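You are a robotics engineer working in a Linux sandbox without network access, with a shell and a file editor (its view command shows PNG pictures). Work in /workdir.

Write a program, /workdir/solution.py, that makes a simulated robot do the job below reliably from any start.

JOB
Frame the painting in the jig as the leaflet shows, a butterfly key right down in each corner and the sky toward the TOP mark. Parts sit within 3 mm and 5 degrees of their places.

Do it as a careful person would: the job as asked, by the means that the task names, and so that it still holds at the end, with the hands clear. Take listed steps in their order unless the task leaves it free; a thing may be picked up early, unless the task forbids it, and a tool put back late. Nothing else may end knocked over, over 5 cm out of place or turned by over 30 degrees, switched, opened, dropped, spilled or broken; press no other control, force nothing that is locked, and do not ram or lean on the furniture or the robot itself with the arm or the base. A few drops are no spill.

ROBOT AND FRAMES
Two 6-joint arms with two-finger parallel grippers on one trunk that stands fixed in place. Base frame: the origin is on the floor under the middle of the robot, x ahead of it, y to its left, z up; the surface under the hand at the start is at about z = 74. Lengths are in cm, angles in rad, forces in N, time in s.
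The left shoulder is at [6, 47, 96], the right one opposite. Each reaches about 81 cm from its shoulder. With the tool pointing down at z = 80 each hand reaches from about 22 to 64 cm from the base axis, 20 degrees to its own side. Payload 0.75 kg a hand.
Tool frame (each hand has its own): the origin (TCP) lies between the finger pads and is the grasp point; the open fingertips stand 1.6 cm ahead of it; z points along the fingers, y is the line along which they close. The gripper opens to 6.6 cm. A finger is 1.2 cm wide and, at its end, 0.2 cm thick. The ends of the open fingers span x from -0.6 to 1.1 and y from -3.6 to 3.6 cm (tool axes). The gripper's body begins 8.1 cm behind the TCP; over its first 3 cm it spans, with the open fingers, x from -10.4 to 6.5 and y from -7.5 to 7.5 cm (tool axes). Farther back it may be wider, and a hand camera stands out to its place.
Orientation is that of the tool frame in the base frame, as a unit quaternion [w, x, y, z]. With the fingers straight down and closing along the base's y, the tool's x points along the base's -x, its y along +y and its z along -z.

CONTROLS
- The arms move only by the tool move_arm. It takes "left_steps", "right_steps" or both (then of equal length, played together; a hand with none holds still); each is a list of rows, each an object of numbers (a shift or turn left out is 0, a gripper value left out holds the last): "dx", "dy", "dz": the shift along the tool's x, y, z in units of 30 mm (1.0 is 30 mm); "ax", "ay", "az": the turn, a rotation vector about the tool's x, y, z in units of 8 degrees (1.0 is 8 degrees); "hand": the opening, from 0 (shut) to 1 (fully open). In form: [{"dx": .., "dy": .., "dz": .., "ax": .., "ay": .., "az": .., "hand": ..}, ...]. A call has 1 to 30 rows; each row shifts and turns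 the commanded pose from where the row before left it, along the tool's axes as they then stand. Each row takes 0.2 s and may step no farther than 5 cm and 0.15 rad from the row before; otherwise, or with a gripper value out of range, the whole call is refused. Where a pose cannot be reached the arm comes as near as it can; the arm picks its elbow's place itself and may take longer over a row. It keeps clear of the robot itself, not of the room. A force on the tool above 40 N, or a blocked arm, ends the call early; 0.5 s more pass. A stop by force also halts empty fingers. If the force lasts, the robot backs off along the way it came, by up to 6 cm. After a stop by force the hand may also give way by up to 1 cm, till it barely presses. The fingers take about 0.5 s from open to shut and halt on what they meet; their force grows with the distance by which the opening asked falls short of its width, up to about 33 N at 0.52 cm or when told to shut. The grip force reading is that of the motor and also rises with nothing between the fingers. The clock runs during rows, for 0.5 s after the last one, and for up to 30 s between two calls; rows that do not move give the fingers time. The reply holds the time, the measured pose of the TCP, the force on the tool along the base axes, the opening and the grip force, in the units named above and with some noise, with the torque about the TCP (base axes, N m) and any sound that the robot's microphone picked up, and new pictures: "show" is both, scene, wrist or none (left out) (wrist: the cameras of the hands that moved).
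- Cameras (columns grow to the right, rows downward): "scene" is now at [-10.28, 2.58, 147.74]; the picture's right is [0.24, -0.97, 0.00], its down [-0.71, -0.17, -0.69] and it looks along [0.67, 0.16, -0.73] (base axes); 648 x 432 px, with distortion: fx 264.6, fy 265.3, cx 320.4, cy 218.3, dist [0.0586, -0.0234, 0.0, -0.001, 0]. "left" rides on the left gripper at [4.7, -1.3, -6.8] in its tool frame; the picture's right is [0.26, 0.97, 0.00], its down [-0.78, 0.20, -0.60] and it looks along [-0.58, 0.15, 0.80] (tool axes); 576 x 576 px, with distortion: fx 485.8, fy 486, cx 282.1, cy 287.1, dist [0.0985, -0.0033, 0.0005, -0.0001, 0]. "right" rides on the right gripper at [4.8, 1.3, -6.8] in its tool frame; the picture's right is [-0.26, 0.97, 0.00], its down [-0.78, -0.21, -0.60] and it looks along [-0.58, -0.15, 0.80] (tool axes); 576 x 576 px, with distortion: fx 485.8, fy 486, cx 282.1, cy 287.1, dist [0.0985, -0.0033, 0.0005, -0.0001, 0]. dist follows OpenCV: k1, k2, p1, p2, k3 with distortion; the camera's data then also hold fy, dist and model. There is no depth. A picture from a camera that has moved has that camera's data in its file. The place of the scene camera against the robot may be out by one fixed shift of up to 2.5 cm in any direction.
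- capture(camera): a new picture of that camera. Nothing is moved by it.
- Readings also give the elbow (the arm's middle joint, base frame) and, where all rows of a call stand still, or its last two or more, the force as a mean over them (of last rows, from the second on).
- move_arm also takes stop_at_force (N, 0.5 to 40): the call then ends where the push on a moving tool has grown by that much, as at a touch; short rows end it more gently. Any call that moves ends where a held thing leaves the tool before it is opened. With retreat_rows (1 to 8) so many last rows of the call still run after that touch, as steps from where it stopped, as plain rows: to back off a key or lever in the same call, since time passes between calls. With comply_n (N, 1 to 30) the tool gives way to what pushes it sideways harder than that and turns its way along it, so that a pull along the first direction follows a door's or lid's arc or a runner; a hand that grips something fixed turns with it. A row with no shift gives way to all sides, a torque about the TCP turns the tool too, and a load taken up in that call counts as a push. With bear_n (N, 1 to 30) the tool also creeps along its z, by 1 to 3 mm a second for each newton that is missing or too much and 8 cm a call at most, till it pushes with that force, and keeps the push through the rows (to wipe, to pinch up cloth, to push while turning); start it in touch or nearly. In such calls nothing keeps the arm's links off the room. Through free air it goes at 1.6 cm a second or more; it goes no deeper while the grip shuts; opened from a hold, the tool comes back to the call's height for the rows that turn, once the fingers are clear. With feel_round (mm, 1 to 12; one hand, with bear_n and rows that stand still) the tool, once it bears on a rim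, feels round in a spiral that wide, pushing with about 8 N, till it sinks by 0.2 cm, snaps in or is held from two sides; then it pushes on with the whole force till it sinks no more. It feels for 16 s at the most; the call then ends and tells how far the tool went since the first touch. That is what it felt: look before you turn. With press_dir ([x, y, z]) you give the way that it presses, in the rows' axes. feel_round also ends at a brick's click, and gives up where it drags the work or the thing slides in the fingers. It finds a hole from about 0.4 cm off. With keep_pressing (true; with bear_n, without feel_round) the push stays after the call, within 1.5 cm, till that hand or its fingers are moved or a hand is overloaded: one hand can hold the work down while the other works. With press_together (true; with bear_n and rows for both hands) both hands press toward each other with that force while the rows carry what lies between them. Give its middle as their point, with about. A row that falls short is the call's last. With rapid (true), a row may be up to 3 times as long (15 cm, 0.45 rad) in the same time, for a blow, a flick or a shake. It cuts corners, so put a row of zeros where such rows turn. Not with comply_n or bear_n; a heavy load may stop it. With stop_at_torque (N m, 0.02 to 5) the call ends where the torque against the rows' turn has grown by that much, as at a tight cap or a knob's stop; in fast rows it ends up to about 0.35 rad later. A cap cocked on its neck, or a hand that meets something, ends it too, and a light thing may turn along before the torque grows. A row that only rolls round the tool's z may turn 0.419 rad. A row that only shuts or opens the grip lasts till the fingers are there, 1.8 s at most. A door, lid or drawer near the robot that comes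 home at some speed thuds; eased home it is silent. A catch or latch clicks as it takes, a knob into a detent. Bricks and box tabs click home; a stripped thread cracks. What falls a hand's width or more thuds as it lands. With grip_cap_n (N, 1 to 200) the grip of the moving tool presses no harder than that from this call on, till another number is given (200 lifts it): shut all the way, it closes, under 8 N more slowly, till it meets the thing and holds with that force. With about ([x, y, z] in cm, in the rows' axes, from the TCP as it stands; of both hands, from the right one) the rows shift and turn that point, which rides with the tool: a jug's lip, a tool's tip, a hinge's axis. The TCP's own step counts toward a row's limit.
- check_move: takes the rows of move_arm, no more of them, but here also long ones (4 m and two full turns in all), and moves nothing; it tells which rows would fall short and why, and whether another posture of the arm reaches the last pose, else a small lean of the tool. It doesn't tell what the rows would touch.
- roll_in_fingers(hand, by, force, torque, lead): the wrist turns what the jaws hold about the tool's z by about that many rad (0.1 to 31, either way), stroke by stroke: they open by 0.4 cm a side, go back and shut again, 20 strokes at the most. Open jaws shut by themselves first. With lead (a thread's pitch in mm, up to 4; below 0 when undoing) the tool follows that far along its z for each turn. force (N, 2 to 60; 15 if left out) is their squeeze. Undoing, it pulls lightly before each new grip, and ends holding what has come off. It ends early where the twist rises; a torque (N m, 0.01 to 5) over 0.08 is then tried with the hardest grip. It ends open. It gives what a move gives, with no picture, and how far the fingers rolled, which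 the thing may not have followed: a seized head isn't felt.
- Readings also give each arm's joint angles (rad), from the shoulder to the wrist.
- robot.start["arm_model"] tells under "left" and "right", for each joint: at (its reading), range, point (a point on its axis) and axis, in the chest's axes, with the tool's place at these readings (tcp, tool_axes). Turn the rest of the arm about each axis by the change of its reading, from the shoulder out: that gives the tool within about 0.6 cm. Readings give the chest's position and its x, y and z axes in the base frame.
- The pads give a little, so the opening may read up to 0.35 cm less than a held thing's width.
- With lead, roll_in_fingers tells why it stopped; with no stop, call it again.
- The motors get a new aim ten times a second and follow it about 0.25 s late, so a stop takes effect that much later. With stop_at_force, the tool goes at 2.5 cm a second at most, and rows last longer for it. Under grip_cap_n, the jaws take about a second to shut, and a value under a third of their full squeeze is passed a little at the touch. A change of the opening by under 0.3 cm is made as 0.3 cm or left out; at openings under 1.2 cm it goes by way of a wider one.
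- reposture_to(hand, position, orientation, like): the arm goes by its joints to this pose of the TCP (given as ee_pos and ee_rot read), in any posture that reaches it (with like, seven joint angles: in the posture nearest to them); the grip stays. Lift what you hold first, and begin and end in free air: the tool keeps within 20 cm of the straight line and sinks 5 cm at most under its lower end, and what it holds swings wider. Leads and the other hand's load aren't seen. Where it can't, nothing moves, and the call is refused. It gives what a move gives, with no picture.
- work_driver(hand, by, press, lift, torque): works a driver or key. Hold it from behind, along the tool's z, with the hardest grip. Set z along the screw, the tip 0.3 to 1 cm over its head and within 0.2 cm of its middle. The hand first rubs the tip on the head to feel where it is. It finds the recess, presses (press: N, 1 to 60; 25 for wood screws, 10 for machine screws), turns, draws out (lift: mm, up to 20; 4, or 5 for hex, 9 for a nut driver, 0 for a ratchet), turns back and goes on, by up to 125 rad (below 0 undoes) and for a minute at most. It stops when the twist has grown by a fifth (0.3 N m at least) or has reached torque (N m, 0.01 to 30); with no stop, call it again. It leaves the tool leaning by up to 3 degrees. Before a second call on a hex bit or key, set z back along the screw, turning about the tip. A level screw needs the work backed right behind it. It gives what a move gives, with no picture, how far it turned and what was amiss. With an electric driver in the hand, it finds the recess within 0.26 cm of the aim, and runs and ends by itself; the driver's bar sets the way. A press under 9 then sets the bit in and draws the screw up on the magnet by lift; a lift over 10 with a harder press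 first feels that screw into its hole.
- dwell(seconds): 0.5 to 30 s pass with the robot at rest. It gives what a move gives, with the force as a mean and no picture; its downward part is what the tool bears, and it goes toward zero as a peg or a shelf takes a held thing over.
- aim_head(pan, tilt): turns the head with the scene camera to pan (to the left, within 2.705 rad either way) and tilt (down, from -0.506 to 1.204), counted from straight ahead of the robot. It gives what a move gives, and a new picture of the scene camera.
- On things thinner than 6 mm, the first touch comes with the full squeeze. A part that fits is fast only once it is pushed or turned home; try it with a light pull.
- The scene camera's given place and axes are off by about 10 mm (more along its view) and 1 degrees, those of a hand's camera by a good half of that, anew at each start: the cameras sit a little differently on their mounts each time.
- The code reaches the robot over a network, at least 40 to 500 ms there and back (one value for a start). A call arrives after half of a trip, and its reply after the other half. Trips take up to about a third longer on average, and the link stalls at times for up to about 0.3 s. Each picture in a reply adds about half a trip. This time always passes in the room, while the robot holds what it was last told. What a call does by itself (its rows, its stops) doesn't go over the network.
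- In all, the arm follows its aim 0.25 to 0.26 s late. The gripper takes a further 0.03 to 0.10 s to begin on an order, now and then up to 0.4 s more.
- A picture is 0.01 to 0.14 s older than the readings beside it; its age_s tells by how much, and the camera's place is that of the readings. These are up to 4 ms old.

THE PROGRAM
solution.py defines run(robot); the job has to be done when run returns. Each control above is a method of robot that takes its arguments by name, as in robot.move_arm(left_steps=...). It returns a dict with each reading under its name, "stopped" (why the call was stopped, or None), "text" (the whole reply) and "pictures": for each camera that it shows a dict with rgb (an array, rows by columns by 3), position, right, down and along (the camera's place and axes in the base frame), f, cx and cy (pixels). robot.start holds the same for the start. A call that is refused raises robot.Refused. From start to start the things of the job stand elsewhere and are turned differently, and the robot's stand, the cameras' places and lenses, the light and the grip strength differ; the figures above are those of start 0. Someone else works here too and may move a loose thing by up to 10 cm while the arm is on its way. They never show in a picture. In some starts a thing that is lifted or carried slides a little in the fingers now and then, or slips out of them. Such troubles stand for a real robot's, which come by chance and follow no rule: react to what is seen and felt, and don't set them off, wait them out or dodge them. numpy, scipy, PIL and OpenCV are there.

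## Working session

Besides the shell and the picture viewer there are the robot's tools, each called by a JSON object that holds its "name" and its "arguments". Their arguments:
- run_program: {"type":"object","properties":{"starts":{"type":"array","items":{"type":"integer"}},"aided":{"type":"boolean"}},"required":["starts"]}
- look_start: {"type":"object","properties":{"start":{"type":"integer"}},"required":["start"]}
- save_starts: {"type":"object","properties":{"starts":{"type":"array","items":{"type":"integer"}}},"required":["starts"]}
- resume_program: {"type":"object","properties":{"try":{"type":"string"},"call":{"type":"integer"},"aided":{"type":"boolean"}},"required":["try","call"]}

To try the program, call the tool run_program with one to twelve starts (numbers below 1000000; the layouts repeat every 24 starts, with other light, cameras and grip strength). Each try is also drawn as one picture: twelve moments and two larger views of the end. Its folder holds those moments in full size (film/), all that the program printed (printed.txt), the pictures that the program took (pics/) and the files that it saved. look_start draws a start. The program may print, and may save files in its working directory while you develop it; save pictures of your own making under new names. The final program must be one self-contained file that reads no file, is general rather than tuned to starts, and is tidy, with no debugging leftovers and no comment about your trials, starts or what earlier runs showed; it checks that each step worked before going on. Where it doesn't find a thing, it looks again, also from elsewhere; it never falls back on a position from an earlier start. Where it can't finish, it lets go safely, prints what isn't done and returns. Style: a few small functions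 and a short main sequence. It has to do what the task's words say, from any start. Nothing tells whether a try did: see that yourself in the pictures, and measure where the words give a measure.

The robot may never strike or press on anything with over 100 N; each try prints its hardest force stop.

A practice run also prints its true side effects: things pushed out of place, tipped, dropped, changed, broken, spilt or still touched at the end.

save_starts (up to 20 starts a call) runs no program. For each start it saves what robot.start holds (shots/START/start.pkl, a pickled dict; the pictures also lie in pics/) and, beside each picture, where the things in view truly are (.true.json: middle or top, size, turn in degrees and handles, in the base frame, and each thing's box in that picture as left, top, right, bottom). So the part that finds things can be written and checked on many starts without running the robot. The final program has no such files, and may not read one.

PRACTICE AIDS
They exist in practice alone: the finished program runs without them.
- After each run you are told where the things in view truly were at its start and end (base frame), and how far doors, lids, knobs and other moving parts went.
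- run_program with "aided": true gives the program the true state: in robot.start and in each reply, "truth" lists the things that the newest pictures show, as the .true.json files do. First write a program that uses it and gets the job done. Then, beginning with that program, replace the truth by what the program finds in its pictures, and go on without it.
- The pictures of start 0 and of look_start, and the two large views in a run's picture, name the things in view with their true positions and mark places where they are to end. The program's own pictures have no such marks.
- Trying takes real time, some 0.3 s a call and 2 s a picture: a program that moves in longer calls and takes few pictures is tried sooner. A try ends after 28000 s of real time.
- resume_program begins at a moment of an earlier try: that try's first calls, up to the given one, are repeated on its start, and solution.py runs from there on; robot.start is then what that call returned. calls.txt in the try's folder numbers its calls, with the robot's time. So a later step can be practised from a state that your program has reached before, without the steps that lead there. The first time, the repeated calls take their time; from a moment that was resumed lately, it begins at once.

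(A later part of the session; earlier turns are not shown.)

View /workdir/dev/m.png

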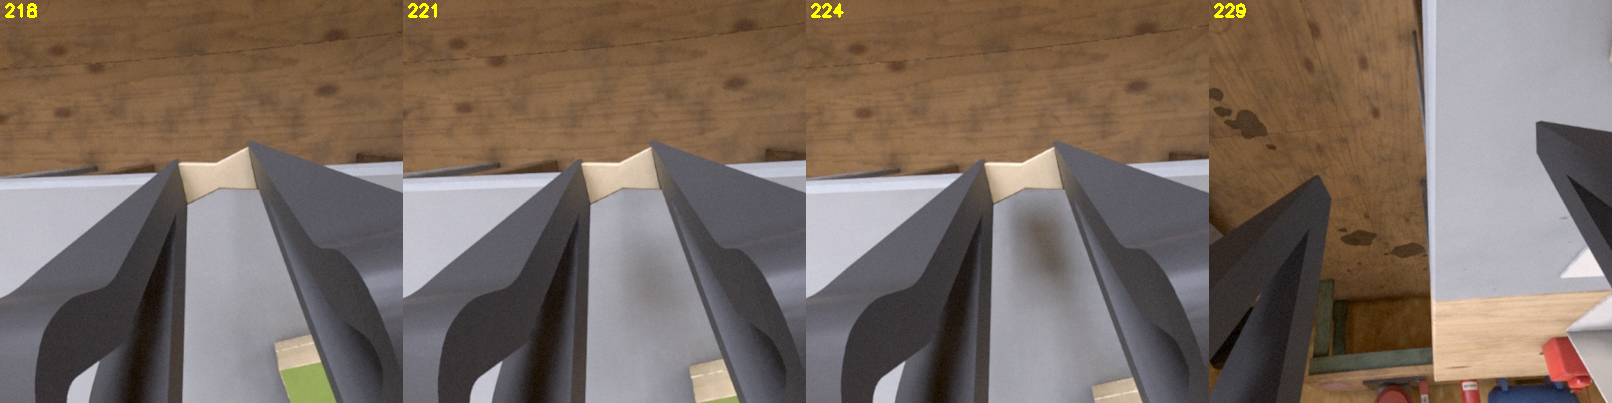

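```bash
cd /workdir && wc -l src/* && cat src/a_*.py src/b_*.py src/c_*.py
```

```text
   79 src/a_geometry.py
  149 src/b_shapes.py
  219 src/c_vision.py
   66 src/d_kinematics.py
   90 src/e_finding.py
  286 src/f_arm.py
   70 src/g_maps.py
  231 src/h_bench.py
  232 src/i_plan.py
  146 src/j_search.py
  238 src/k_skills.py
   57 src/z_main.py
 1863 total
"""Frame a two-panel painting in a jig: four mitred rails, four butterfly keys, two panels.

Lengths are in cm and angles in rad. A pose is a 4 x 4 matrix in the base frame.
"""
import itertools
from collections import namedtuple

import cv2
import numpy as np
from numpy.linalg import inv, norm
from scipy.spatial import ConvexHull
from scipy.spatial.transform import Rotation

DEG = np.pi / 180
TABLE = 74.0
RANDOM = np.random.default_rng(1)


# ---------------------------------------------------------------- poses

def shift(x=0.0, y=0.0, z=0.0):
    pose = np.eye(4)
    pose[:3, 3] = x, y, z
    return pose


def turn(axis, angle):
    """Pose (or stack of poses) turned about axis 0, 1 or 2."""
    angle = np.asarray(angle, float)
    pose = np.broadcast_to(np.eye(4), angle.shape + (4, 4)).copy()
    i, j = (axis + 1) % 3, (axis + 2) % 3
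    pose[..., i, i] = pose[..., j, j] = np.cos(angle)
    pose[..., j, i], pose[..., i, j] = np.sin(angle), -np.sin(angle)
    return pose


def planar(x, y, z, yaw):
    return shift(x, y, z) @ turn(2, yaw)


def yaw_of(pose):
    return np.arctan2(pose[1, 0], pose[0, 0])


def wrap(angle, period=2 * np.pi):
    return (angle + period / 2) % period - period / 2


def carry(pose, points):
    """Points taken from a pose's frame into its parent's."""
    return np.asarray(points, float) @ pose[:3, :3].T + pose[:3, 3]


def screw(twist, centre=np.zeros(3)):
    """The motion that shifts `centre` by twist[:3] and turns about it by twist[3:]."""
    pose = np.eye(4)
    pose[:3, :3] = Rotation.from_rotvec(twist[3:]).as_matrix()
    pose[:3, 3] = twist[:3] + centre - pose[:3, :3] @ centre
    return pose


def between(start, end):
    """Shift and rotation vector, in the base axes, from one pose to another."""
    rotation = Rotation.from_matrix(end[:3, :3] @ start[:3, :3].T)
    return np.r_[end[:3, 3] - start[:3, 3], rotation.as_rotvec()]


STILL = np.zeros((0, 6))


def wobble(pose, shifts, turns):
    """Twists about the base origin: typical shifts along, and turns about, a pose's axes."""
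    axes = pose[:3, :3].T
    moves = np.c_[axes * np.reshape(shifts, (-1, 1)), np.zeros((3, 3))]
    spins = axes * np.reshape(turns, (-1, 1))
    modes = np.r_[moves, np.c_[np.cross(pose[:3, 3], spins), spins]]
    return modes[norm(modes, axis=1) > 0]


# ---------------------------------------------------------------- shapes

class Shape:
    """Visible edges, sampled every millimetre, and the convex solids that hide them."""

    def __init__(self, edges, solids):
        points, tangents = [], []
        for a, b in edges:
            n = max(2, int(norm(b - a) / 0.1))
            points.append(a + np.outer((np.arange(n) + 0.5) / n, b - a))
            tangents.append(np.tile((b - a) / norm(b - a), (n, 1)))
        self.points, self.tangents = np.concatenate(points), np.concatenate(tangents)
        self.solids = solids
        self.planes = [np.unique(ConvexHull(s).equations.round(5), axis=0) for s in solids]
        self.radius = norm(np.concatenate(solids), axis=1).max()

    def hides(self, eye, points):
        """Which points lie behind the shape as seen from the eye (all in the shape's frame)."""
        hidden = np.zeros(len(points), bool)
        for planes in self.planes:
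            a = planes[:, :3] @ eye + planes[:, 3] + 0.02
            b = points @ planes[:, :3].T + planes[:, 3] + 0.02
            t = a / np.where(a == b, 1e-9, a - b)
            enter = np.where(a > 0, np.where(b <= 0, t, 1), 0).max(1)
            leave = np.where((a <= 0) & (b > 0), t, 1).min(1)
            hidden |= enter < leave
        return hidden

    def gap(self, points):
        """Rough signed distance of points from the shape."""
        return np.min([(points @ p[:, :3].T + p[:, 3]).max(-1) for p in self.planes], axis=0)


Body = namedtuple("Body", "shape pose")


def level(outline, z):
    return np.array([(x, y, z) for x, y in outline], float)


def prism(outline, low, high):
    return np.r_[level(outline, low), level(outline, high)]


def ring(corners):
    return list(zip(corners, np.roll(corners, -1, axis=0)))


def oblong(x0, x1, y0, y1):
    return [(x0, y0), (x1, y0), (x1, y1), (x0, y1)]


def box_edges(outline, low, high):
    foot, top = level(outline, low), level(outline, high)
    return ring(foot) + ring(top) + list(zip(foot, top))


HALF = 9.05
RAIL_TOP, RAIL_FACE, LEDGE_TOP, RAIL_WIDTH = 1.8, 3.0, 0.8, 4.3
SOCKET_FLOOR, SOCKET_FROM_TIP = 0.6, 2.1
KEY_HEIGHT, PANEL_HEIGHT, PLATE, BLOCK_TOP = 1.6, 2.0, 1.2, 0.8


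def rail_shape():
    """Origin under the middle of the outer face; x along the rail, y toward its ledge."""
    tip = np.array([HALF, 0.0])
    along, into = np.array([-1, 1]) / np.sqrt(2), np.array([-1, -1]) / np.sqrt(2)
    socket = [tip + along * (SOCKET_FROM_TIP + s) + into * d
              for s, d in ((-0.41, 0), (-0.70, 1.135), (0.70, 1.135), (0.41, 0))]
    end = [tip, *socket, np.array([HALF - RAIL_FACE, RAIL_FACE])]
    knee = np.array([HALF - RAIL_WIDTH, RAIL_WIDTH])
    flip = np.array([-1, 1])
    foot = [tip, knee, knee * flip, tip * flip]
    ledge = level([end[-1], knee, knee * flip, end[-1] * flip], LEDGE_TOP)
    edges = ring(level(end + [p * flip for p in end[::-1]], RAIL_TOP - 0.015))
    edges += ring(level(foot, 0)) + ring(ledge)[:3]
    solids = [prism(foot, 0, SOCKET_FLOOR),
              prism([end[-1], knee, knee * flip, end[-1] * flip], 0, LEDGE_TOP),
              prism([socket[2], socket[3], end[-1], end[-1] * flip, socket[3] * flip,
                     socket[2] * flip], 0, RAIL_TOP),
              prism([(socket[1][0], 0), socket[1], socket[2], socket[2] * flip,
                     socket[1] * flip, (-socket[1][0], 0)], 0, RAIL_TOP),
              prism(oblong(-6, 6, 0, RAIL_FACE), 0, RAIL_TOP)]
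    for side in (1, flip):
        edges += [prism([tip * side], 0, RAIL_TOP), prism([knee * side], 0, LEDGE_TOP)]
        solids.append(prism(np.array([tip, socket[0], socket[1], (socket[1][0], 0)]) * side,
                            0, RAIL_TOP))
        pin = np.array([3.0, 3.65]) * side
        around = np.array([(np.cos(a), np.sin(a)) for a in np.arange(8) * np.pi / 4])
        edges += ring(level(pin + 0.16 * around, 1.38))
        solids.append(np.r_[prism(pin + 0.3 * around, 0.7, 1.2), level(pin + 0.15 * around, 1.38)])
    return Shape(edges, solids)


def key_shape():
    """Origin under the waist; x from end to end. The foot is chamfered, the top bevelled."""
    def bow(inset, z):
        half, waist = 1.1 - inset, 0.385 - 1.03 * inset
        wing = waist + 0.243 * half
        return level([(half, wing), (0, waist), (-half, wing),
                      (-half, -wing), (0, -waist), (half, -wing)], z)
    bows = np.array([bow(0.13, 0), bow(0, 0.3), bow(0, KEY_HEIGHT - 0.09), bow(0.04, KEY_HEIGHT)])
    edges = [edge for corners in bows for edge in ring(corners)]
    edges += [edge for i in (0, 2, 3, 5) for edge in zip(bows[:, i], bows[1:, i])]
    return Shape(edges, [bows[:, half].reshape(-1, 3) for half in ([0, 1, 4, 5], [1, 2, 3, 4])])


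def panel_shape():
    """Origin under the middle; x toward the sky."""
    outline = oblong(-5.95, 5.95, -2.925, 2.925)
    return Shape(box_edges(outline, 0, PANEL_HEIGHT), [prism(outline, 0, PANEL_HEIGHT)])


def jig_shape():
    """Origin on the plate in the middle of the frame; x toward the TOP mark."""
    plate = oblong(-11.1, 12.9, -11.1, 11.1)
    edges = ring(level(plate, 0)) + ring(level(plate, -PLATE))
    edges += ring(level(oblong(11.0, 12.4, -2.19, 2.19), 0))
    solids = [prism(plate, -PLATE, 0)]
    section = [(9.12, 0), (9.12, 0.5), (9.34, BLOCK_TOP), (10.54, BLOCK_TOP), (10.54, 0)]
    for quarter, side in itertools.product(range(4), (1, -1)):
        a, b = (carry(turn(2, quarter * np.pi / 2), [(x, side * y, z) for x, z in section])
                for y in (4.58, 8.58))
        edges += ring(a) + ring(b) + list(zip(a, b))
        solids.append(np.r_[a, b])
    return Shape(edges, solids)


TIP = np.array([0.37, 0.0, 1.6])


def finger_shape():
    """The finger on the tool's +y side when shut, in the tool frame."""
    near, far, back = (0.87, 0, 1.61), (-0.13, 0, 1.59), (0.87, 0.152, 1.61)
    roots = [(1.855, 0.527, -3.475), (-1.925, 0.492, -3.54), (1.9, 2.404, -3.475), (-1.925, 2.4, -3.54)]
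    edges = np.array([(near, far), (near, back), (near, roots[0]), (far, roots[1]),
                      (back, roots[2]), ((0.244, 0.178, -0.153), (0.898, 0.527, -3.49))])
    blade = [near, far, back, (-0.13, 0.152, 1.59), *roots]
    heel = [*roots, *((x, y, z) for x, z in ((2.45, -4.3), (2.5, -6), (-2.2, -6)) for y in (0.55, 2.9))]
    return Shape(edges, [np.array(blade), np.array(heel)])


RAIL, KEY, PANEL, JIG, FINGER = rail_shape(), key_shape(), panel_shape(), jig_shape(), finger_shape()


def fingers(tool, gap):
    return [Body(FINGER, tool @ np.diag([1, side, 1, 1]) @ shift(y=gap / 2)) for side in (1, -1)]


# ---------------------------------------------------------------- matching shapes to pictures

Fit = namedtuple("Fit", "motion score count weight")
BINS = 8


class Picture:
    """A picture with its camera's pose (x right, y down, z ahead) and lens."""

    def __init__(self, data):
        self.rgb = np.asarray(data["rgb"])
        self.pose = shift(*data["position"])
        self.pose[:3, :3] = Rotation.from_matrix(
            np.array([data["right"], data["down"], data["along"]]).T).as_matrix()
        self.focal = np.array([data["f"], data.get("fy", data["f"])])
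        self.middle = np.array([data["cx"], data["cy"]])
        self.dist = np.array(data.get("dist", np.zeros(5)), float)
        self.size = np.array(self.rgb.shape[1::-1])
        self.smooth = cv2.GaussianBlur(self.rgb.astype(np.float32), (0, 0), 0.8)
        self.tone = cv2.GaussianBlur(16 * np.sqrt(self.rgb.astype(np.float32)), (0, 0), 0.8)
        self.anchored = False  # whether the jig in it has told the camera's pose
        self.blank([])

    def blank(self, bodies):
        """Leave out the pixels that show these bodies."""
        self.clear, self.maps = ~self.silhouette(bodies, 5), {}

    def project(self, points):
        local = (np.asarray(points, float) - self.pose[:3, 3]) @ self.pose[:3, :3]
        x, y = np.moveaxis(local[..., :2] / np.maximum(local[..., 2:], 0.2), -1, 0)
        k1, k2, p1, p2, k3 = self.dist
        r = np.minimum(x * x + y * y, 2.5)
        gain = 1 + r * (k1 + r * (k2 + r * k3))
        bent = [x * gain + 2 * p1 * x * y + p2 * (r + 2 * x * x),
                y * gain + 2 * p2 * x * y + p1 * (r + 2 * y * y)]
        return np.stack(bent, -1) * self.focal + self.middle

    def on_plane(self, pixels, z):
        """Where the rays of these pixels meet the level plane at height z."""
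        flat = (np.reshape(pixels, (-1, 1, 2)) - self.middle) / self.focal
        rays = np.c_[cv2.undistortPoints(flat, np.eye(3), self.dist)[:, 0], np.ones(len(flat))]
        rays = rays @ self.pose[:3, :3].T
        return self.pose[:3, 3] + rays * (z - self.pose[2, 3]) / np.minimum(rays[:, 2:], -1e-3)

    def shows(self, pixels, border=4, mask=True):
        inside = ((pixels >= border) & (pixels < self.size - border)).all(-1)
        u, v = np.moveaxis(np.clip(pixels, 0, self.size - 1).round().astype(int), -1, 0)
        return inside & (self.clear & mask)[v, u]

    def silhouette(self, bodies, grow=0):
        mask = np.zeros(self.rgb.shape[:2], np.uint8)
        for body in bodies:
            for solid in body.shape.solids:
                pixels = np.clip(self.project(carry(body.pose, solid)), -4000, 4000)
                cv2.fillConvexPoly(mask, cv2.convexHull(pixels.round().astype(np.int32)), 1)
        return cv2.dilate(mask, np.ones((2 * grow + 1,) * 2, np.uint8)) > 0

    def edge_map(self, scale):
        """Edge strength (0 to 1) for each direction of the normal, in cells of `scale` pixels."""
        if scale not in self.maps and scale == 1:
            gx, gy = (cv2.Sobel(self.tone, cv2.CV_32F, *d, scale=0.25) for d in ((1, 0), (0, 1)))
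            xx, xy, yy = (cv2.GaussianBlur((a * b).sum(2), (0, 0), 0.8)
                          for a, b in ((gx, gx), (gx, gy), (gy, gy)))
            double = np.arange(BINS, dtype=np.float32)[:, None, None] * (2 * np.pi / BINS)
            ridge = np.hypot(xx - yy, 2 * xy) + 1e-6
            facing = np.maximum((np.cos(double) * (xx - yy) + np.sin(double) * 2 * xy) / ridge, 0)
            self.maps[1] = facing ** 2 * (self.clear * ridge / (ridge + 250)).astype(np.float32)
        elif scale not in self.maps:
            self.maps[scale] = np.array([
                cv2.GaussianBlur(cv2.dilate(layer, np.ones((scale, scale), np.uint8))
                                 [scale // 2::scale, scale // 2::scale], (0, 0), 0.7)
                for layer in self.edge_map(1)])
        return self.maps[scale]


class Outline:
    """The edge points of some bodies that one picture can show, evenly spread over it."""

    def __init__(self, picture, bodies, screens, motion):
        self.picture = picture
        bodies = [Body(b.shape, motion @ b.pose) for b in bodies]
        points = np.concatenate([carry(b.pose, b.shape.points) for b in bodies])
        tangents = np.concatenate([b.shape.tangents @ b.pose[:3, :3].T for b in bodies])
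        pixels = picture.project(points)
        run = picture.project(points + 0.01 * tangents) - pixels
        length = norm(run, axis=1) + 1e-9
        keep = (np.diff(np.cumsum(length * 10) // 4, prepend=0) > 0) & picture.shows(pixels)
        for body in bodies + list(screens):
            back = inv(body.pose)
            keep[keep] = ~body.shape.hides(carry(back, picture.pose[:3, 3]), carry(back, points[keep]))
        self.points = carry(inv(motion), points[keep])
        self.normals = (run / length[:, None])[keep] @ np.array([[0, -1], [1, 0]])

    def linearise(self, motion, modes):
        """Pixels after the motion, and how each mode (a twist) moves them."""
        points = carry(motion, self.points)
        pixels = self.picture.project(points)
        moved = points[:, None] + 1e-3 * (modes[:, :3] + np.cross(modes[:, 3:], points[:, None]))
        return pixels, (self.picture.project(moved) - pixels[:, None]) * 1e3

    def edges(self, pixels, window):
        """Offset along each normal to the best edge within the window, and its strength."""
        steps = np.arange(-window - 1, window + 1.01, 0.5)
        side = self.normals @ np.array([[0, 1], [-1, 0]])
        grid = pixels[:, None] + steps[:, None] * self.normals[:, None]
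        profile = sum(cv2.remap(self.picture.tone, (grid + k * side[:, None]).astype(np.float32), None,
                                cv2.INTER_LINEAR) for k in (-2, -1, 0, 1, 2)) / 5
        slope = norm(profile[:, 2:] - profile[:, :-2], axis=2)
        before, here, after = slope[:, :-2], slope[:, 1:-1], slope[:, 2:]
        steps = steps[2:-2]
        peak = (here >= before) & (here >= after) & self.picture.shows(grid[:, 2:-2], 1)
        strength = peak * here ** 2 / (here ** 2 + 25)
        best = np.arange(len(pixels)), (strength * here ** 0.3 * np.exp(-(steps / window) ** 2)).argmax(1)
        bend = np.minimum(before[best] - 2 * here[best] + after[best], -1e-6)
        return steps[best[1]] + np.clip(0.25 * (before[best] - after[best]) / bend, -0.3, 0.3), strength[best]


def coarse_guesses(outlines, modes, centre, spread):
    """The few most promising mixes of the modes round `centre`, by a search from coarse to fine."""
    parts = []
    motion = screw_of(centre, modes, outlines)
    for outline in outlines:
        few = slice(None, None, 1 + len(outline.points) * len(outlines) // 260)
        pixels, moves = outline.linearise(motion, modes)
        normals = outline.normals[few]
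        bins = np.round(np.arctan2(normals[:, 1], normals[:, 0]) * BINS / np.pi).astype(int) % BINS
        parts.append((outline.picture, pixels[few], moves[few], normals, bins))
    across = np.concatenate([np.einsum("nkd,nd->nk", p[2], p[3]) for p in parts])
    firmness = across.T @ across / len(across)

    def scatter(shape, pixels):
        """Random mixes that move the edges by about so many pixels, and no more than the modes allow."""
        root = np.linalg.cholesky(inv(np.eye(len(modes)) + firmness / pixels ** 2))
        return RANDOM.normal(size=(*shape, len(modes))) @ root.T

    def merit(mixes, scale):
        total = 0
        for picture, pixels, moves, _, bins in parts:
            layers = picture.edge_map(scale)
            cells = ((pixels + np.tensordot(mixes - centre, moves, (1, 1)) + 0.5) / scale).astype(int)
            u, v = np.moveaxis(np.clip(cells, 0, np.array(layers.shape[:0:-1]) - 1), -1, 0)
            total = total + (layers[bins, v, u] * ((u == cells[..., 0]) & (v == cells[..., 1]))).sum(1)
        return total / len(across) - 0.003 * (mixes ** 2).sum(1)

    reach = min(np.sqrt(np.trace(firmness)), 2 * spread)
    scales = [s for s in (8, 4, 2) if s < reach / 2.5] + [1]
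    mixes = centre + 1.2 * scatter([int(np.clip(200 * reach, 400, 5000))], spread)
    mixes[0] = centre
    mixes = mixes[np.argsort(-merit(mixes, scales[0]))[:32]]
    for scale in np.repeat(scales, 3):
        tries = mixes[:, None] + scatter((len(mixes), 24), 0.6 * scale) * 0.8
        tries[:, 0] = mixes
        merits = merit(tries.reshape(-1, len(modes)), scale).reshape(len(mixes), -1)
        mixes = tries[np.arange(len(mixes)), merits.argmax(1)]
        mixes = mixes[np.argsort(-merits.max(1))[:max(8, int(len(mixes) * 0.9))]]
    distinct = [mixes[0]]
    for mix in mixes:
        if min(np.std(across @ (mix - other)) for other in distinct) > 1.2:
            distinct.append(mix)
    return distinct[:3]


def polish(outlines, modes, mix, windows):
    """Robust least squares on the distances to the nearest edges."""
    for window in windows:
        motion = screw_of(mix, modes, outlines)
        slopes, offsets, strengths = [], [], []
        for outline in outlines:
            pixels, moves = outline.linearise(motion, np.eye(6))
            offset, strength = outline.edges(pixels, window)
            slopes.append(np.einsum("nkd,nd->nk", moves, outline.normals))
            offsets.append(offset)
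            strengths.append(strength)
        slopes, offsets, strengths = map(np.concatenate, (slopes, offsets, strengths))
        across, step = slopes @ modes.T, np.zeros(len(mix))
        for _ in range(4):
            miss = offsets - across @ step
            weights = strengths / (1 + (miss / (0.3 * window)) ** 2) ** 2
            step = np.linalg.solve(across.T @ (across * weights[:, None]) + np.eye(len(mix)),
                                   across.T @ (weights * offsets) - mix)
        mix = mix + step
    score = np.mean(strengths * np.exp(-(miss / 1.0) ** 2))
    return mix, score, slopes.T @ (slopes * weights[:, None])


def screw_of(mix, modes, outlines):
    twist = mix @ modes
    centre = np.concatenate([o.points for o in outlines]).mean(0)
    return screw(np.r_[twist[:3] + np.cross(twist[3:], centre), twist[3:]], centre)


def align(jobs, modes):
    """The rigid motion that lays bodies onto their edges in pictures.

    jobs: (picture, bodies to match, bodies that may hide them) for each picture.
    modes: twists of one standard deviation each, along which the motion is sought.
    """
    def outlines_after(motion):
        found = [Outline(*job, motion) for job in jobs]
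        return [o for o in found if len(o.points) >= 8]

    best, best_merit = Fit(np.eye(4), 0.0, 0, np.zeros((6, 6))), -np.inf
    best_mix = np.zeros(len(modes))
    for spread in (1000, 10, 3):
        outlines = outlines_after(best.motion)
        if not outlines:
            break
        guesses = coarse_guesses(outlines, modes, best_mix, spread)
        guesses.append(polish(outlines, modes, guesses[0], (14, 12, 9, 6, 4) if spread > 3 else (5, 4))[0])
        for mix in guesses:
            seen = outlines_after(screw_of(mix, modes, outlines))
            if seen:
                mix, score, weight = polish(seen, modes, mix, (3, 3, 2, 2, 1.5))
                if score - 0.003 * mix @ mix > best_merit:
                    best_merit, best_mix = score - 0.003 * mix @ mix, mix
                    best = Fit(screw_of(mix, modes, seen), score, sum(len(o.points) for o in seen), weight)
    return best
```

```bash
cd /workdir && cat src/d_*.py src/e_*.py src/f_*.py
```

```text
# ---------------------------------------------------------------- kinematics

UPPER_ARM, UPPER_ARM_OFFSET, FOREARM, HAND = 30.0, 5.955, 30.0, 19.98
LOWEST = np.array([-3.03, -1.8, 0.33, -3.03, 0.15, -3.035])
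HIGHEST = np.array([3.03, 1.215, 3.08, 3.03, 2.18, 3.035])
MASSES = ((1, 0.8, (2, 0, 20.6)), (2, 0.32, (0, 0, 10.5)), (3, 0.41, (0, 0, -4.9)),
          (4, 0.115, (0, 0, 4.7)), (5, 0.84, (-1, 0, 11)))


def links(sign, q):
    """Poses of the six joints and of the tool; sign is 1 for the left arm, -1 for the right."""
    q = np.moveaxis(q, -1, 0)
    steps = [shift(6, 47 * sign, 96) @ turn(2, -sign * q[0]), turn(1, q[1]),
             shift(UPPER_ARM_OFFSET, 0, UPPER_ARM) @ turn(1, q[2]),
             shift(z=FOREARM) @ turn(2, -sign * q[3]), turn(1, q[4]),
             turn(2, -sign * q[5]), shift(z=HAND)]
    return list(itertools.accumulate(steps, np.matmul))


def forward(sign, q):
    return links(sign, q)[-1]


def jacobian(sign, q, point=np.zeros(3)):
    """Shift of a point of the tool and turn of the tool, in the base axes, for each joint's turn."""
    *joints, tool = links(sign, q)
    axes = np.array([j[:3, 1] if i in (1, 2, 4) else -sign * j[:3, 2] for i, j in enumerate(joints)])
    levers = carry(tool, point) - np.array([j[:3, 3] for j in joints])
    return np.c_[np.cross(axes, levers), axes].T


def weight_torques(sign, q):
    """Torque of the arm's own weight on each joint, in N m."""
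    *joints, tool = links(sign, q)
    torques = np.zeros(6)
    for link, mass, centre in MASSES:
        lift = jacobian(sign, q, carry(inv(tool) @ joints[link], centre))[2]
        torques[:link + 1] -= 0.0981 * mass * lift[:link + 1]
    return torques


def inverse(sign, tool):
    """Joint angles for a tool pose or a stack of them; not finite where it is out of reach."""
    wrist = tool[..., :3, 3] - HAND * tool[..., :3, 2] - [6, 47 * sign, 96]
    x, y, z = np.moveaxis(wrist, -1, 0)
    upper, offset = np.hypot(UPPER_ARM, UPPER_ARM_OFFSET), np.arctan2(UPPER_ARM_OFFSET, UPPER_ARM)
    cosine = ((wrist ** 2).sum(-1) - upper ** 2 - FOREARM ** 2) / (2 * upper * FOREARM)
    bend = np.arccos(np.where(np.abs(cosine) <= 1, cosine, np.nan))
    lean = np.arctan2(np.hypot(x, y), z) - np.arctan2(FOREARM * np.sin(bend), upper + FOREARM * cosine)
    heading = np.arctan2(y, x)
    rest = turn(1, -lean - bend) @ turn(2, -heading) @ tool
    return np.stack([-sign * heading, lean - offset, bend + offset,
                     -sign * np.arctan2(rest[..., 1, 2], rest[..., 0, 2]),
                     np.arccos(np.clip(rest[..., 2, 2], -1, 1)),
                     -sign * np.arctan2(rest[..., 2, 1], -rest[..., 2, 0])], -1)


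def within_limits(q, margin=0.0):
    return ((q >= LOWEST + margin) & (q <= HIGHEST - margin)).all(-1)


def pointing(heading, tilt):
    """Tool turned so that its camera looks toward `heading`, the fingers tilted that way."""
    return turn(2, heading) @ turn(1, np.pi - np.asarray(tilt))


# ---------------------------------------------------------------- finding things by their colours

# Colour as a multiple of the table's grey, and how far its log brightness and hue may stray.
COLOURS = {"walnut": ((0.6, 0.465, 0.4), 0.7, 0.25), "wood": ((1.4, 1.28, 1.05), 0.3, 0.22),
           "barn": ((1.33, 0.6, 0.6), 0.5, 0.45), "spruce": ((0.52, 0.74, 0.56), 0.55, 0.24),
           "lawn": ((1.08, 1.2, 0.7), 0.4, 0.25), "sky": ((1.14, 1.28, 1.4), 0.3, 0.15)}
Kind = namedtuple("Kind", "name shape height cell turns patches")


def panel_kind(motif):
    return Kind(motif + " panel", PANEL, PANEL_HEIGHT, 0.4, 24, [
        (motif, 0.55, oblong(-3, 1.5, -1.8, 1.8)), ("lawn", 0.25, oblong(-5.7, -3.8, -2.7, 2.7)),
        ("sky", 0.2, oblong(3.8, 5.7, -2.7, 2.7))])


JIGS = Kind("jig", JIG, 0, 0.6, 48, [
    ("wood", 2.5, oblong(-11.1, 12.9, -11.1, 11.1)), ("wood", -1.9, oblong(-13.1, 14.9, -13.1, 13.1))])
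RAILS = Kind("rail", RAIL, 1.3, 0.35, 36, [
    ("walnut", 1.8, [(-8.9, 0), (8.9, 0), (4.8, 4.1), (-4.8, 4.1)]),
    ("walnut", -1.5, [(-10.9, -0.9), (10.9, -0.9), (5.1, 5.0), (-5.1, 5.0)]),
    ("table", 0.5, oblong(-11, 11, -2.5, 6.5)), ("table", -0.3, oblong(-6, 6, 0.5, 3.5))])
KEYS = Kind("key", KEY, 1.3, 0.2, 1, [
    ("wood", 0.7, oblong(-0.4, 0.4, -0.4, 0.4)), ("wood", -1.2, oblong(-2.6, 2.6, -2.6, 2.6)),
    ("table", 0.7, oblong(-3, 3, -3, 3)), ("table", -0.7, oblong(-0.7, 0.7, -0.7, 0.7))])
BARNS, SPRUCES = panel_kind("barn"), panel_kind("spruce")


def against_table(picture):
    """Log colour of each pixel over the table's, which is taken from the plain grey pixels round it."""
    colour = np.log(picture.smooth + 1)
    small = cv2.resize(colour, None, fx=0.25, fy=0.25, interpolation=cv2.INTER_AREA)
    light = small.mean(-1)
    pixels = np.stack(np.indices(light.shape)[::-1], -1) * 4 + 1.5
    x, y, _ = picture.on_plane(pixels, TABLE).T.reshape(3, *light.shape)
    plain = (small.std(-1) < 0.085) & (light > np.log(70)) & (norm(np.gradient(light), axis=0) < 0.035)
    plain &= picture.shows(pixels, 0) & (np.abs(x - 50) < 25) & (np.abs(y - 5) < 50)
    grey = np.median(small[plain], axis=0) if plain.sum() > 30 else np.full(3, np.log(150), np.float32)
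    small -= grey
    plain &= (np.abs(small.mean(-1)) < 0.25) & (small.std(-1) < 0.035)
    weight = cv2.GaussianBlur(plain.astype(np.float32), (0, 0), 7)[..., None] + 0.005
    drift = cv2.GaussianBlur(small * plain[..., None], (0, 0), 7) / weight
    return colour - grey - cv2.resize(drift, colour.shape[1::-1])


def likeness(colours, name):
    """How well (0 to 1) log colours against the table's match a named colour."""
    def match(off, brightness, hue):
        light = off.mean(-1)
        miss = (light / brightness) ** 2 + ((off - light[..., None]) ** 2).sum(-1) / hue ** 2
        return (1 / (1 + miss ** 2)).astype(np.float32)

    table = match(colours, np.where(colours.mean(-1) > 0, 0.14, 0.7), 0.1)
    if name == "table":
        return table
    ratio, brightness, hue = COLOURS[name]
    return (1 - table) * match(colours - np.log(ratio), brightness, hue)


def spot(picture, kind, area, extent, known=(), floor=TABLE, most=6):
    """Likely poses of a kind of thing in an area (x0, x1, y0, y1), as (score, pose), best first.

    What lies outside the table's extent, or behind known bodies, counts neither way.
    """
    half = int(max(norm(outline, axis=1).max() for *_, outline in kind.patches) / kind.cell) + 1
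    xs, ys = (np.arange(low - half * kind.cell, high + half * kind.cell, kind.cell)
              for low, high in (area[:2], area[2:]))
    grid = np.stack(np.broadcast_arrays(xs[None], ys[:, None], floor + kind.height), -1)
    pixels = picture.project(grid)
    valid = (picture.shows(pixels, 1, ~picture.silhouette(known, 1)) & lookup(extent, grid)).astype(np.float32)
    colours = cv2.remap(against_table(picture), pixels.astype(np.float32), None, cv2.INTER_LINEAR)
    maps = {colour: valid * likeness(colours, colour) for colour, *_ in kind.patches}
    yaws = np.arange(kind.turns) * 2 * np.pi / kind.turns
    scores = np.zeros((kind.turns, len(ys) - 2 * half, len(xs) - 2 * half), np.float32)
    for i, yaw in enumerate(yaws):
        for n, (colour, weight, outline) in enumerate(kind.patches):
            corners = carry(turn(2, yaw), level(outline, 0))[:, :2] / kind.cell + half
            patch = cv2.fillConvexPoly(np.zeros((2 * half + 1,) * 2, np.float32),
                                       (corners * 16).round().astype(np.int32), 1, shift=4)
            seen, total = (cv2.matchTemplate(m, patch / patch.sum(), cv2.TM_CCORR)
                           for m in (valid, maps[colour]))
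            scores[i] += weight * total / np.maximum(seen, 0.6) - (n == 0) * (seen < 0.4)
    found, best = [], scores.max(0)
    for _ in range(most):
        v, u = np.unravel_index(best.argmax(), best.shape)
        pose = planar(xs[u + half], ys[v + half], floor, yaws[scores[:, v, u].argmax()])
        found.append((best[v, u], pose))
        best[kind.shape.gap(carry(inv(pose), grid[half:-half, half:-half])) < 1.8] = -9
    return found


# ---------------------------------------------------------------- the arms

OPEN = 6.6
DROOP = np.array([0, 2.3, 2.7, 8, 7, 0]) * 1e-3       # rad that a joint gives for each N m of weight
STICK = np.array([3.5, 13, 9, 3.8, 3.3, 6.3]) * 1e-3  # rad by which friction holds a joint back
BRISK = np.array([3, 9, 9, 4, 7, 4]) * 1e-3           # rad for each cm at which a joint turns steadily
RUN_UP = 2.5
STIFFNESS = np.array([100, 245, 250, 48, 110, 20])    # N m for each rad
USUAL_WEIGHT = np.array([0, 8.5, 4, 0, 0, 0])
# What the readings miss, by its usual size: each joint's zero, its give under weight, the shoulder's
# place, the tool's place on the wrist, and a part for each joint that passes with the posture.
ZERO, GIVE, SHOULDER, WRIST, PASSING = slice(6), slice(6, 12), slice(12, 15), slice(15, 21), slice(21, 27)
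ERRORS = np.r_[np.full(6, 1.6 * DEG), np.array([0, 0.15, 0.4, 1, 1, 0]) * DEG, 2.5, 2.5, 0.3,
               np.full(3, 0.15), np.full(3, 0.3 * DEG), np.array([0.08, 0.08, 0.1, 0.2, 0.2, 0.2]) * DEG]


class Trouble(Exception):
    """A step did not work out."""


class Arm:
    """One arm with its camera. It learns from pictures where its tool truly is."""

    def __init__(self, robot, side):
        self.robot, self.side, self.sign = robot, side, 1 if side == "left" else -1
        self.error, self.doubt = np.zeros(len(ERRORS)), np.diag(ERRORS ** 2)
        reply = robot.dwell(seconds=0.5)
        self.q = self.angles(reply)
        self.read(reply)
        self.aim = self.q - DROOP * weight_torques(self.sign, self.q)
        self.heading = np.zeros(6)
        self.mount = self.given_mount = inv(forward(self.sign, self.q)) @ self.capture().pose
        self.held = self.grip = self.taken = None

    def angles(self, reply):
        """The joint readings, which are coarse, refined by the reading of the tool's pose."""
        q, pose = np.delete(reply[self.side + "_joint angles"], 2), shift(*reply[self.side + "_ee_pos"])
        pose[:3, :3] = Rotation.from_quat(np.roll(reply[self.side + "_ee_rot"], -1)).as_matrix()
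        weights = np.repeat([0.06, 1], 3)
        slopes = jacobian(self.sign, q) * weights[:, None]
        return q + np.linalg.solve(slopes.T @ slopes + np.eye(6),
                                   slopes.T @ (weights * between(forward(self.sign, q), pose)))

    def read(self, reply):
        self.track(self.angles(reply))
        self.gap = reply[self.side + "_finger_gap"]

    def track(self, q):
        keep = np.ones(len(ERRORS))
        keep[PASSING] = np.exp(-norm(q - self.q) / 0.4 - 0.03)
        self.error = self.error * keep
        self.doubt = self.doubt * np.outer(keep, keep) + np.diag((1 - keep ** 2) * ERRORS ** 2)
        self.q = q

    # ---- where the tool truly is

    def tool(self, q=None, error=None):
        q, e = self.q if q is None else q, self.error if error is None else error
        q = q + e[ZERO] + e[PASSING] + e[GIVE] * (weight_torques(self.sign, q) - USUAL_WEIGHT)
        return shift(*e[SHOULDER]) @ forward(self.sign, q) @ screw(e[WRIST])

    def rough_tools(self, q):
        e = self.error
        return shift(*e[SHOULDER]) @ forward(self.sign, q + e[ZERO]) @ screw(e[WRIST])

    def rough_joints(self, tools):
        e = self.error
        return inverse(self.sign, shift(*-e[SHOULDER]) @ tools @ inv(screw(e[WRIST]))) - e[ZERO]

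    def joints(self, tool):
        """The readings at which the tool truly has a pose."""
        q = self.rough_joints(tool) - self.error[PASSING]
        if np.isfinite(q).all():
            q = q - self.error[GIVE] * (weight_torques(self.sign, q) - USUAL_WEIGHT)
        if not within_limits(q):
            raise Trouble(f"the {self.side} hand cannot reach there")
        return q

    def sensitivity(self):
        """The tool's twist about the base origin for each of the errors."""
        tool = self.tool()
        steps = [twist_of(tool, self.tool(error=self.error + 1e-5 * e)) for e in np.eye(len(ERRORS))]
        return np.array(steps).T * 1e5

    def modes(self):
        """Twists by which the tool may be off."""
        slopes, floor = self.sensitivity(), wobble(self.tool(), 0.05, 0.2 * DEG)
        return np.linalg.cholesky(2 * slopes @ self.doubt @ slopes.T + floor.T @ floor).T

    def learn(self, picture, fit, loose=STILL):
        """Take in a fit to this hand's picture. Along the loose modes the things may be off, not the hand."""
        weight = fit.weight / (1 + fit.count / 25)
        pull = loose @ weight
        weight = weight - pull.T @ np.linalg.solve(pull @ loose.T + np.eye(len(loose)), pull)
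        slopes, tool = self.sensitivity(), self.tool()
        gain = self.doubt @ slopes.T @ np.linalg.solve(
            np.eye(6) + weight @ slopes @ self.doubt @ slopes.T, weight)
        self.error = self.error + gain @ twist_of(tool, inv(fit.motion) @ tool)
        self.doubt = self.doubt - gain @ slopes @ self.doubt
        self.doubt = (self.doubt + self.doubt.T) / 2
        picture.pose = self.camera()

    def learn_height(self, point, height):
        """Take in how high a point of the tool truly is."""
        x, y, z = carry(self.tool(), point)
        slopes = np.array([0, 0, 1, y, -x, 0]) @ self.sensitivity()
        gain = self.doubt @ slopes / (slopes @ self.doubt @ slopes + 0.04 ** 2)
        self.error, self.doubt = self.error + gain * (height - z), self.doubt - np.outer(gain, slopes @ self.doubt)

    # ---- moving

    def send(self, aims, gap=None):
        """Command these joint angles, one a row."""
        poses = forward(self.sign, np.array([self.aim, *aims]))
        rows = []
        for step in inv(poses[:-1]) @ poses[1:]:
            values = np.r_[step[:3, 3] / 3, Rotation.from_matrix(step[:3, :3]).as_rotvec() / (8 * DEG)]
            rows.append(dict(zip(("dx", "dy", "dz", "ax", "ay", "az"), values.tolist())))
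        if gap is not None:
            rows[0]["hand"] = float(np.clip(gap / OPEN, 0, 1))
        for first in range(0, len(rows), 30):
            try:
                reply = self.robot.move_arm(**{self.side + "_steps": rows[first:first + 30]}, show="none")
            except self.robot.Refused as refusal:
                raise Trouble(f"a move was refused: {refusal}") from None
            self.read(reply)
            self.aim = aims[first:first + 30][-1]
            if reply["stopped"] or "short by" in reply["text"]:
                self.regain()
                raise Trouble(f"the {self.side} arm was stopped: {reply['stopped'] or 'out of reach'}")

    def regain(self):
        """Make the commanded pose known again, where the arm stands."""
        self.aim, self.heading = self.q - DROOP * weight_torques(self.sign, self.q), np.zeros(6)
        pose = forward(self.sign, self.aim)
        try:
            self.read(self.robot.reposture_to(
                hand=self.side, position=pose[:3, 3].tolist(), like=np.insert(self.aim, 2, 0).tolist(),
                orientation=np.roll(Rotation.from_matrix(pose[:3, :3]).as_quat(), 1).tolist()))
        except self.robot.Refused:
            pass

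    def follow(self, waypoints, stride=4.0, gap=None):
        """Go through joint readings in rows of `stride` cm, leading each joint by its droop and friction."""
        aims, last = [self.aim], self.q
        for q in waypoints:
            self.heading = np.where(np.abs(q - last) > 0.002, np.sign(q - last), self.heading)
            lead = self.heading * STICK - DROOP * weight_torques(self.sign, q)
            aims += spaced(self.sign, aims[-1], last + lead, 4.0)
            aims += spaced(self.sign, aims[-1], q + lead, stride)
            last = q
        self.send(aims[1:] + aims[-1:], gap)

    def slide(self, tool, stride=1.0, gap=None):
        """Take the tool to a pose in a roughly straight line."""
        start = self.tool()
        twist = between(start, tool)
        count = 1 + int(norm(twist[:3]) / 2)
        self.follow([self.joints(screw(twist * (i + 1) / count, start[:3, 3]) @ start) for i in range(count)],
                    stride, gap)

    def pushing(self, point, force):
        """How far to aim beyond a touch so that a point of the tool presses straight down."""
        return -0.01 * force * jacobian(self.sign, self.q, point)[2] / STIFFNESS

    def bear(self, point, force):
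        """Press down with a point of the tool for a moment, and tell how low it got."""
        rest, push = self.aim, self.pushing(point, force)
        self.send([rest + share * push for share in (0.15, 0.3, 0.45, 0.6, 0.8, 1, 1, 1)])
        lowest = carry(self.tool(), point)[2]
        self.send([rest + share * push for share in (0.6, 0.2, 0, 0)])
        return lowest

    def feel_down(self):
        """Let the robot feel round for the hole under the held part."""
        self.read(self.robot.move_arm(**{self.side + "_steps": [{}] * 3}, bear_n=12, feel_round=3,
                                      press_dir=(-self.tool()[2, :3]).tolist(), show="none"))
        self.regain()

    def fingers_to(self, gap):
        self.send([self.aim] * 4, gap)

    def capture(self):
        return Picture(self.robot.capture(camera=self.side)["pictures"][self.side])

    def look(self):
        """A picture from this hand."""
        picture = self.capture()
        self.track(inverse(self.sign, picture.pose @ inv(self.given_mount)))
        picture.pose = self.camera()
        return picture

    def camera(self):
        return self.tool() @ self.mount

    def find_mount(self):
        """Measure how the camera sits on the gripper, from the fingers that it shows."""
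        for gaps in ((3.5, OPEN), (2.5, 5, OPEN), (4.2, OPEN)):
            jobs = []
            for gap in gaps:
                self.fingers_to(gap)
                picture = self.look()
                picture.pose = self.mount
                jobs.append((picture, fingers(np.eye(4), self.gap), []))
            fit = align(jobs, wobble(self.mount, 0.55, 0.5 * DEG))
            if fit.score > 0.6:
                break
        self.mount = inv(fit.motion) @ self.mount


class Glide:
    """A straight run of the fingertips to a pose, during which every joint keeps turning its own way.

    Friction then holds each joint back by the same amount every time, and that amount is learnt and led.
    `goal` is a function that gives the tool's pose at the end, by the newest knowledge.
    """

    def __init__(self, arm, goal, way):
        q, spins = arm.joints(goal()), RANDOM.normal(size=(4000, 3)) * 0.5 * DEG
        twists = np.c_[np.tile(way / norm(way), (len(spins), 1)), spins]
        rates = np.linalg.solve(jacobian(arm.sign, q, TIP), twists.T).T
        costs = 3 * (np.maximum(1 - np.abs(rates) / BRISK, 0) ** 2).sum(1) + norm(spins / DEG, axis=1) ** 2
        best = (costs + 9 * ~within_limits(q - 6 * rates, 0.03)).argmin()
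        self.arm, self.goal, self.twist, self.ways = arm, goal, twists[best], np.sign(rates[best])
        self.lead, self.gain = self.ways * STICK, 1.0

    def pose(self, short):
        """The tool's pose so far short of the goal."""
        goal = self.goal()
        return screw(-self.twist * np.repeat([short, min(short, 4.5)], 3), carry(goal, TIP)) @ goal

    def aim_for(self, q):
        return q + self.lead - DROOP * weight_torques(self.arm.sign, q)

    def to(self, short, gap=None):
        """Stop so far short of the goal, after backing off for a run-up if there is no room for one."""
        arm, q = self.arm, self.arm.joints(self.pose(short))
        if ((q - arm.q) * self.ways / BRISK).min() < 0.3:
            back = arm.joints(self.pose(short + RUN_UP))
            arm.follow([back], 1.5)
        else:
            back = arm.q
        aims = spaced(arm.sign, arm.aim, self.aim_for(back), 4.0)
        self.run(aims + spaced(arm.sign, aims[-1], self.aim_for(q), 0.7), gap)
        self.lead = self.lead + self.gain * (q - arm.q)
        self.gain = max(0.5, 0.85 * self.gain)

    def on(self, short, beyond=0.0, force=0.0):
        """Go on from a stop to the goal, or aim beyond it. With a force, press down on the way."""
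        arm = self.arm
        end = self.pose(self.miss(short)[1] / self.twist[2] - beyond)
        step = arm.joints(end) - arm.joints(self.pose(short))
        if force:
            push = arm.pushing(TIP, force)
            self.run([arm.aim + way * step + share * push for way, share in (
                (0.2, 0), (0.4, 0), (0.45, 0.1), (0.45, 0.2), (0.45, 0.35), (0.45, 0.5), (0.45, 0.7),
                (0.45, 1), (0.45, 1), (0.45, 1), (0.7, 0.7), (1, 0.3), (1, 0))])
        else:
            self.run(spaced(arm.sign, arm.aim, arm.aim + step, 0.25))

    def run(self, aims, gap=None):
        self.arm.heading = self.ways
        self.arm.send(aims + aims[-1:] * 2, gap)

    def miss(self, short, points=TIP[None]):
        """How far, at worst, some points of the tool are beside where they should be, and how far above."""
        off = carry(self.arm.tool(), points) - carry(self.pose(short), points)
        above = off[:, 2].mean()
        off -= above * self.twist[:3] / self.twist[2]
        return norm(off[:, :2], axis=1).max(), above


def twist_of(start, end):
    """The twist about the base origin that takes one pose to another near it."""
    step = between(start, end)
    return np.r_[step[:3] - np.cross(step[3:], start[:3, 3]), step[3:]]


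def spaced(sign, start, end, stride):
    """Joint angles from start (left out) to end, close enough to each other for one row."""
    poses = forward(sign, start + np.outer(np.linspace(0, 1, 21), end - start))
    turns = Rotation.from_matrix(poses[:-1, :3, :3].transpose(0, 2, 1) @ poses[1:, :3, :3]).magnitude()
    count = 1 + int(20 * max(norm(np.diff(poses[:, :3, 3], axis=0), axis=1).max() / stride, turns.max() / 0.135))
    return list(start + np.outer(np.arange(1, count + 1) / count, end - start))
```

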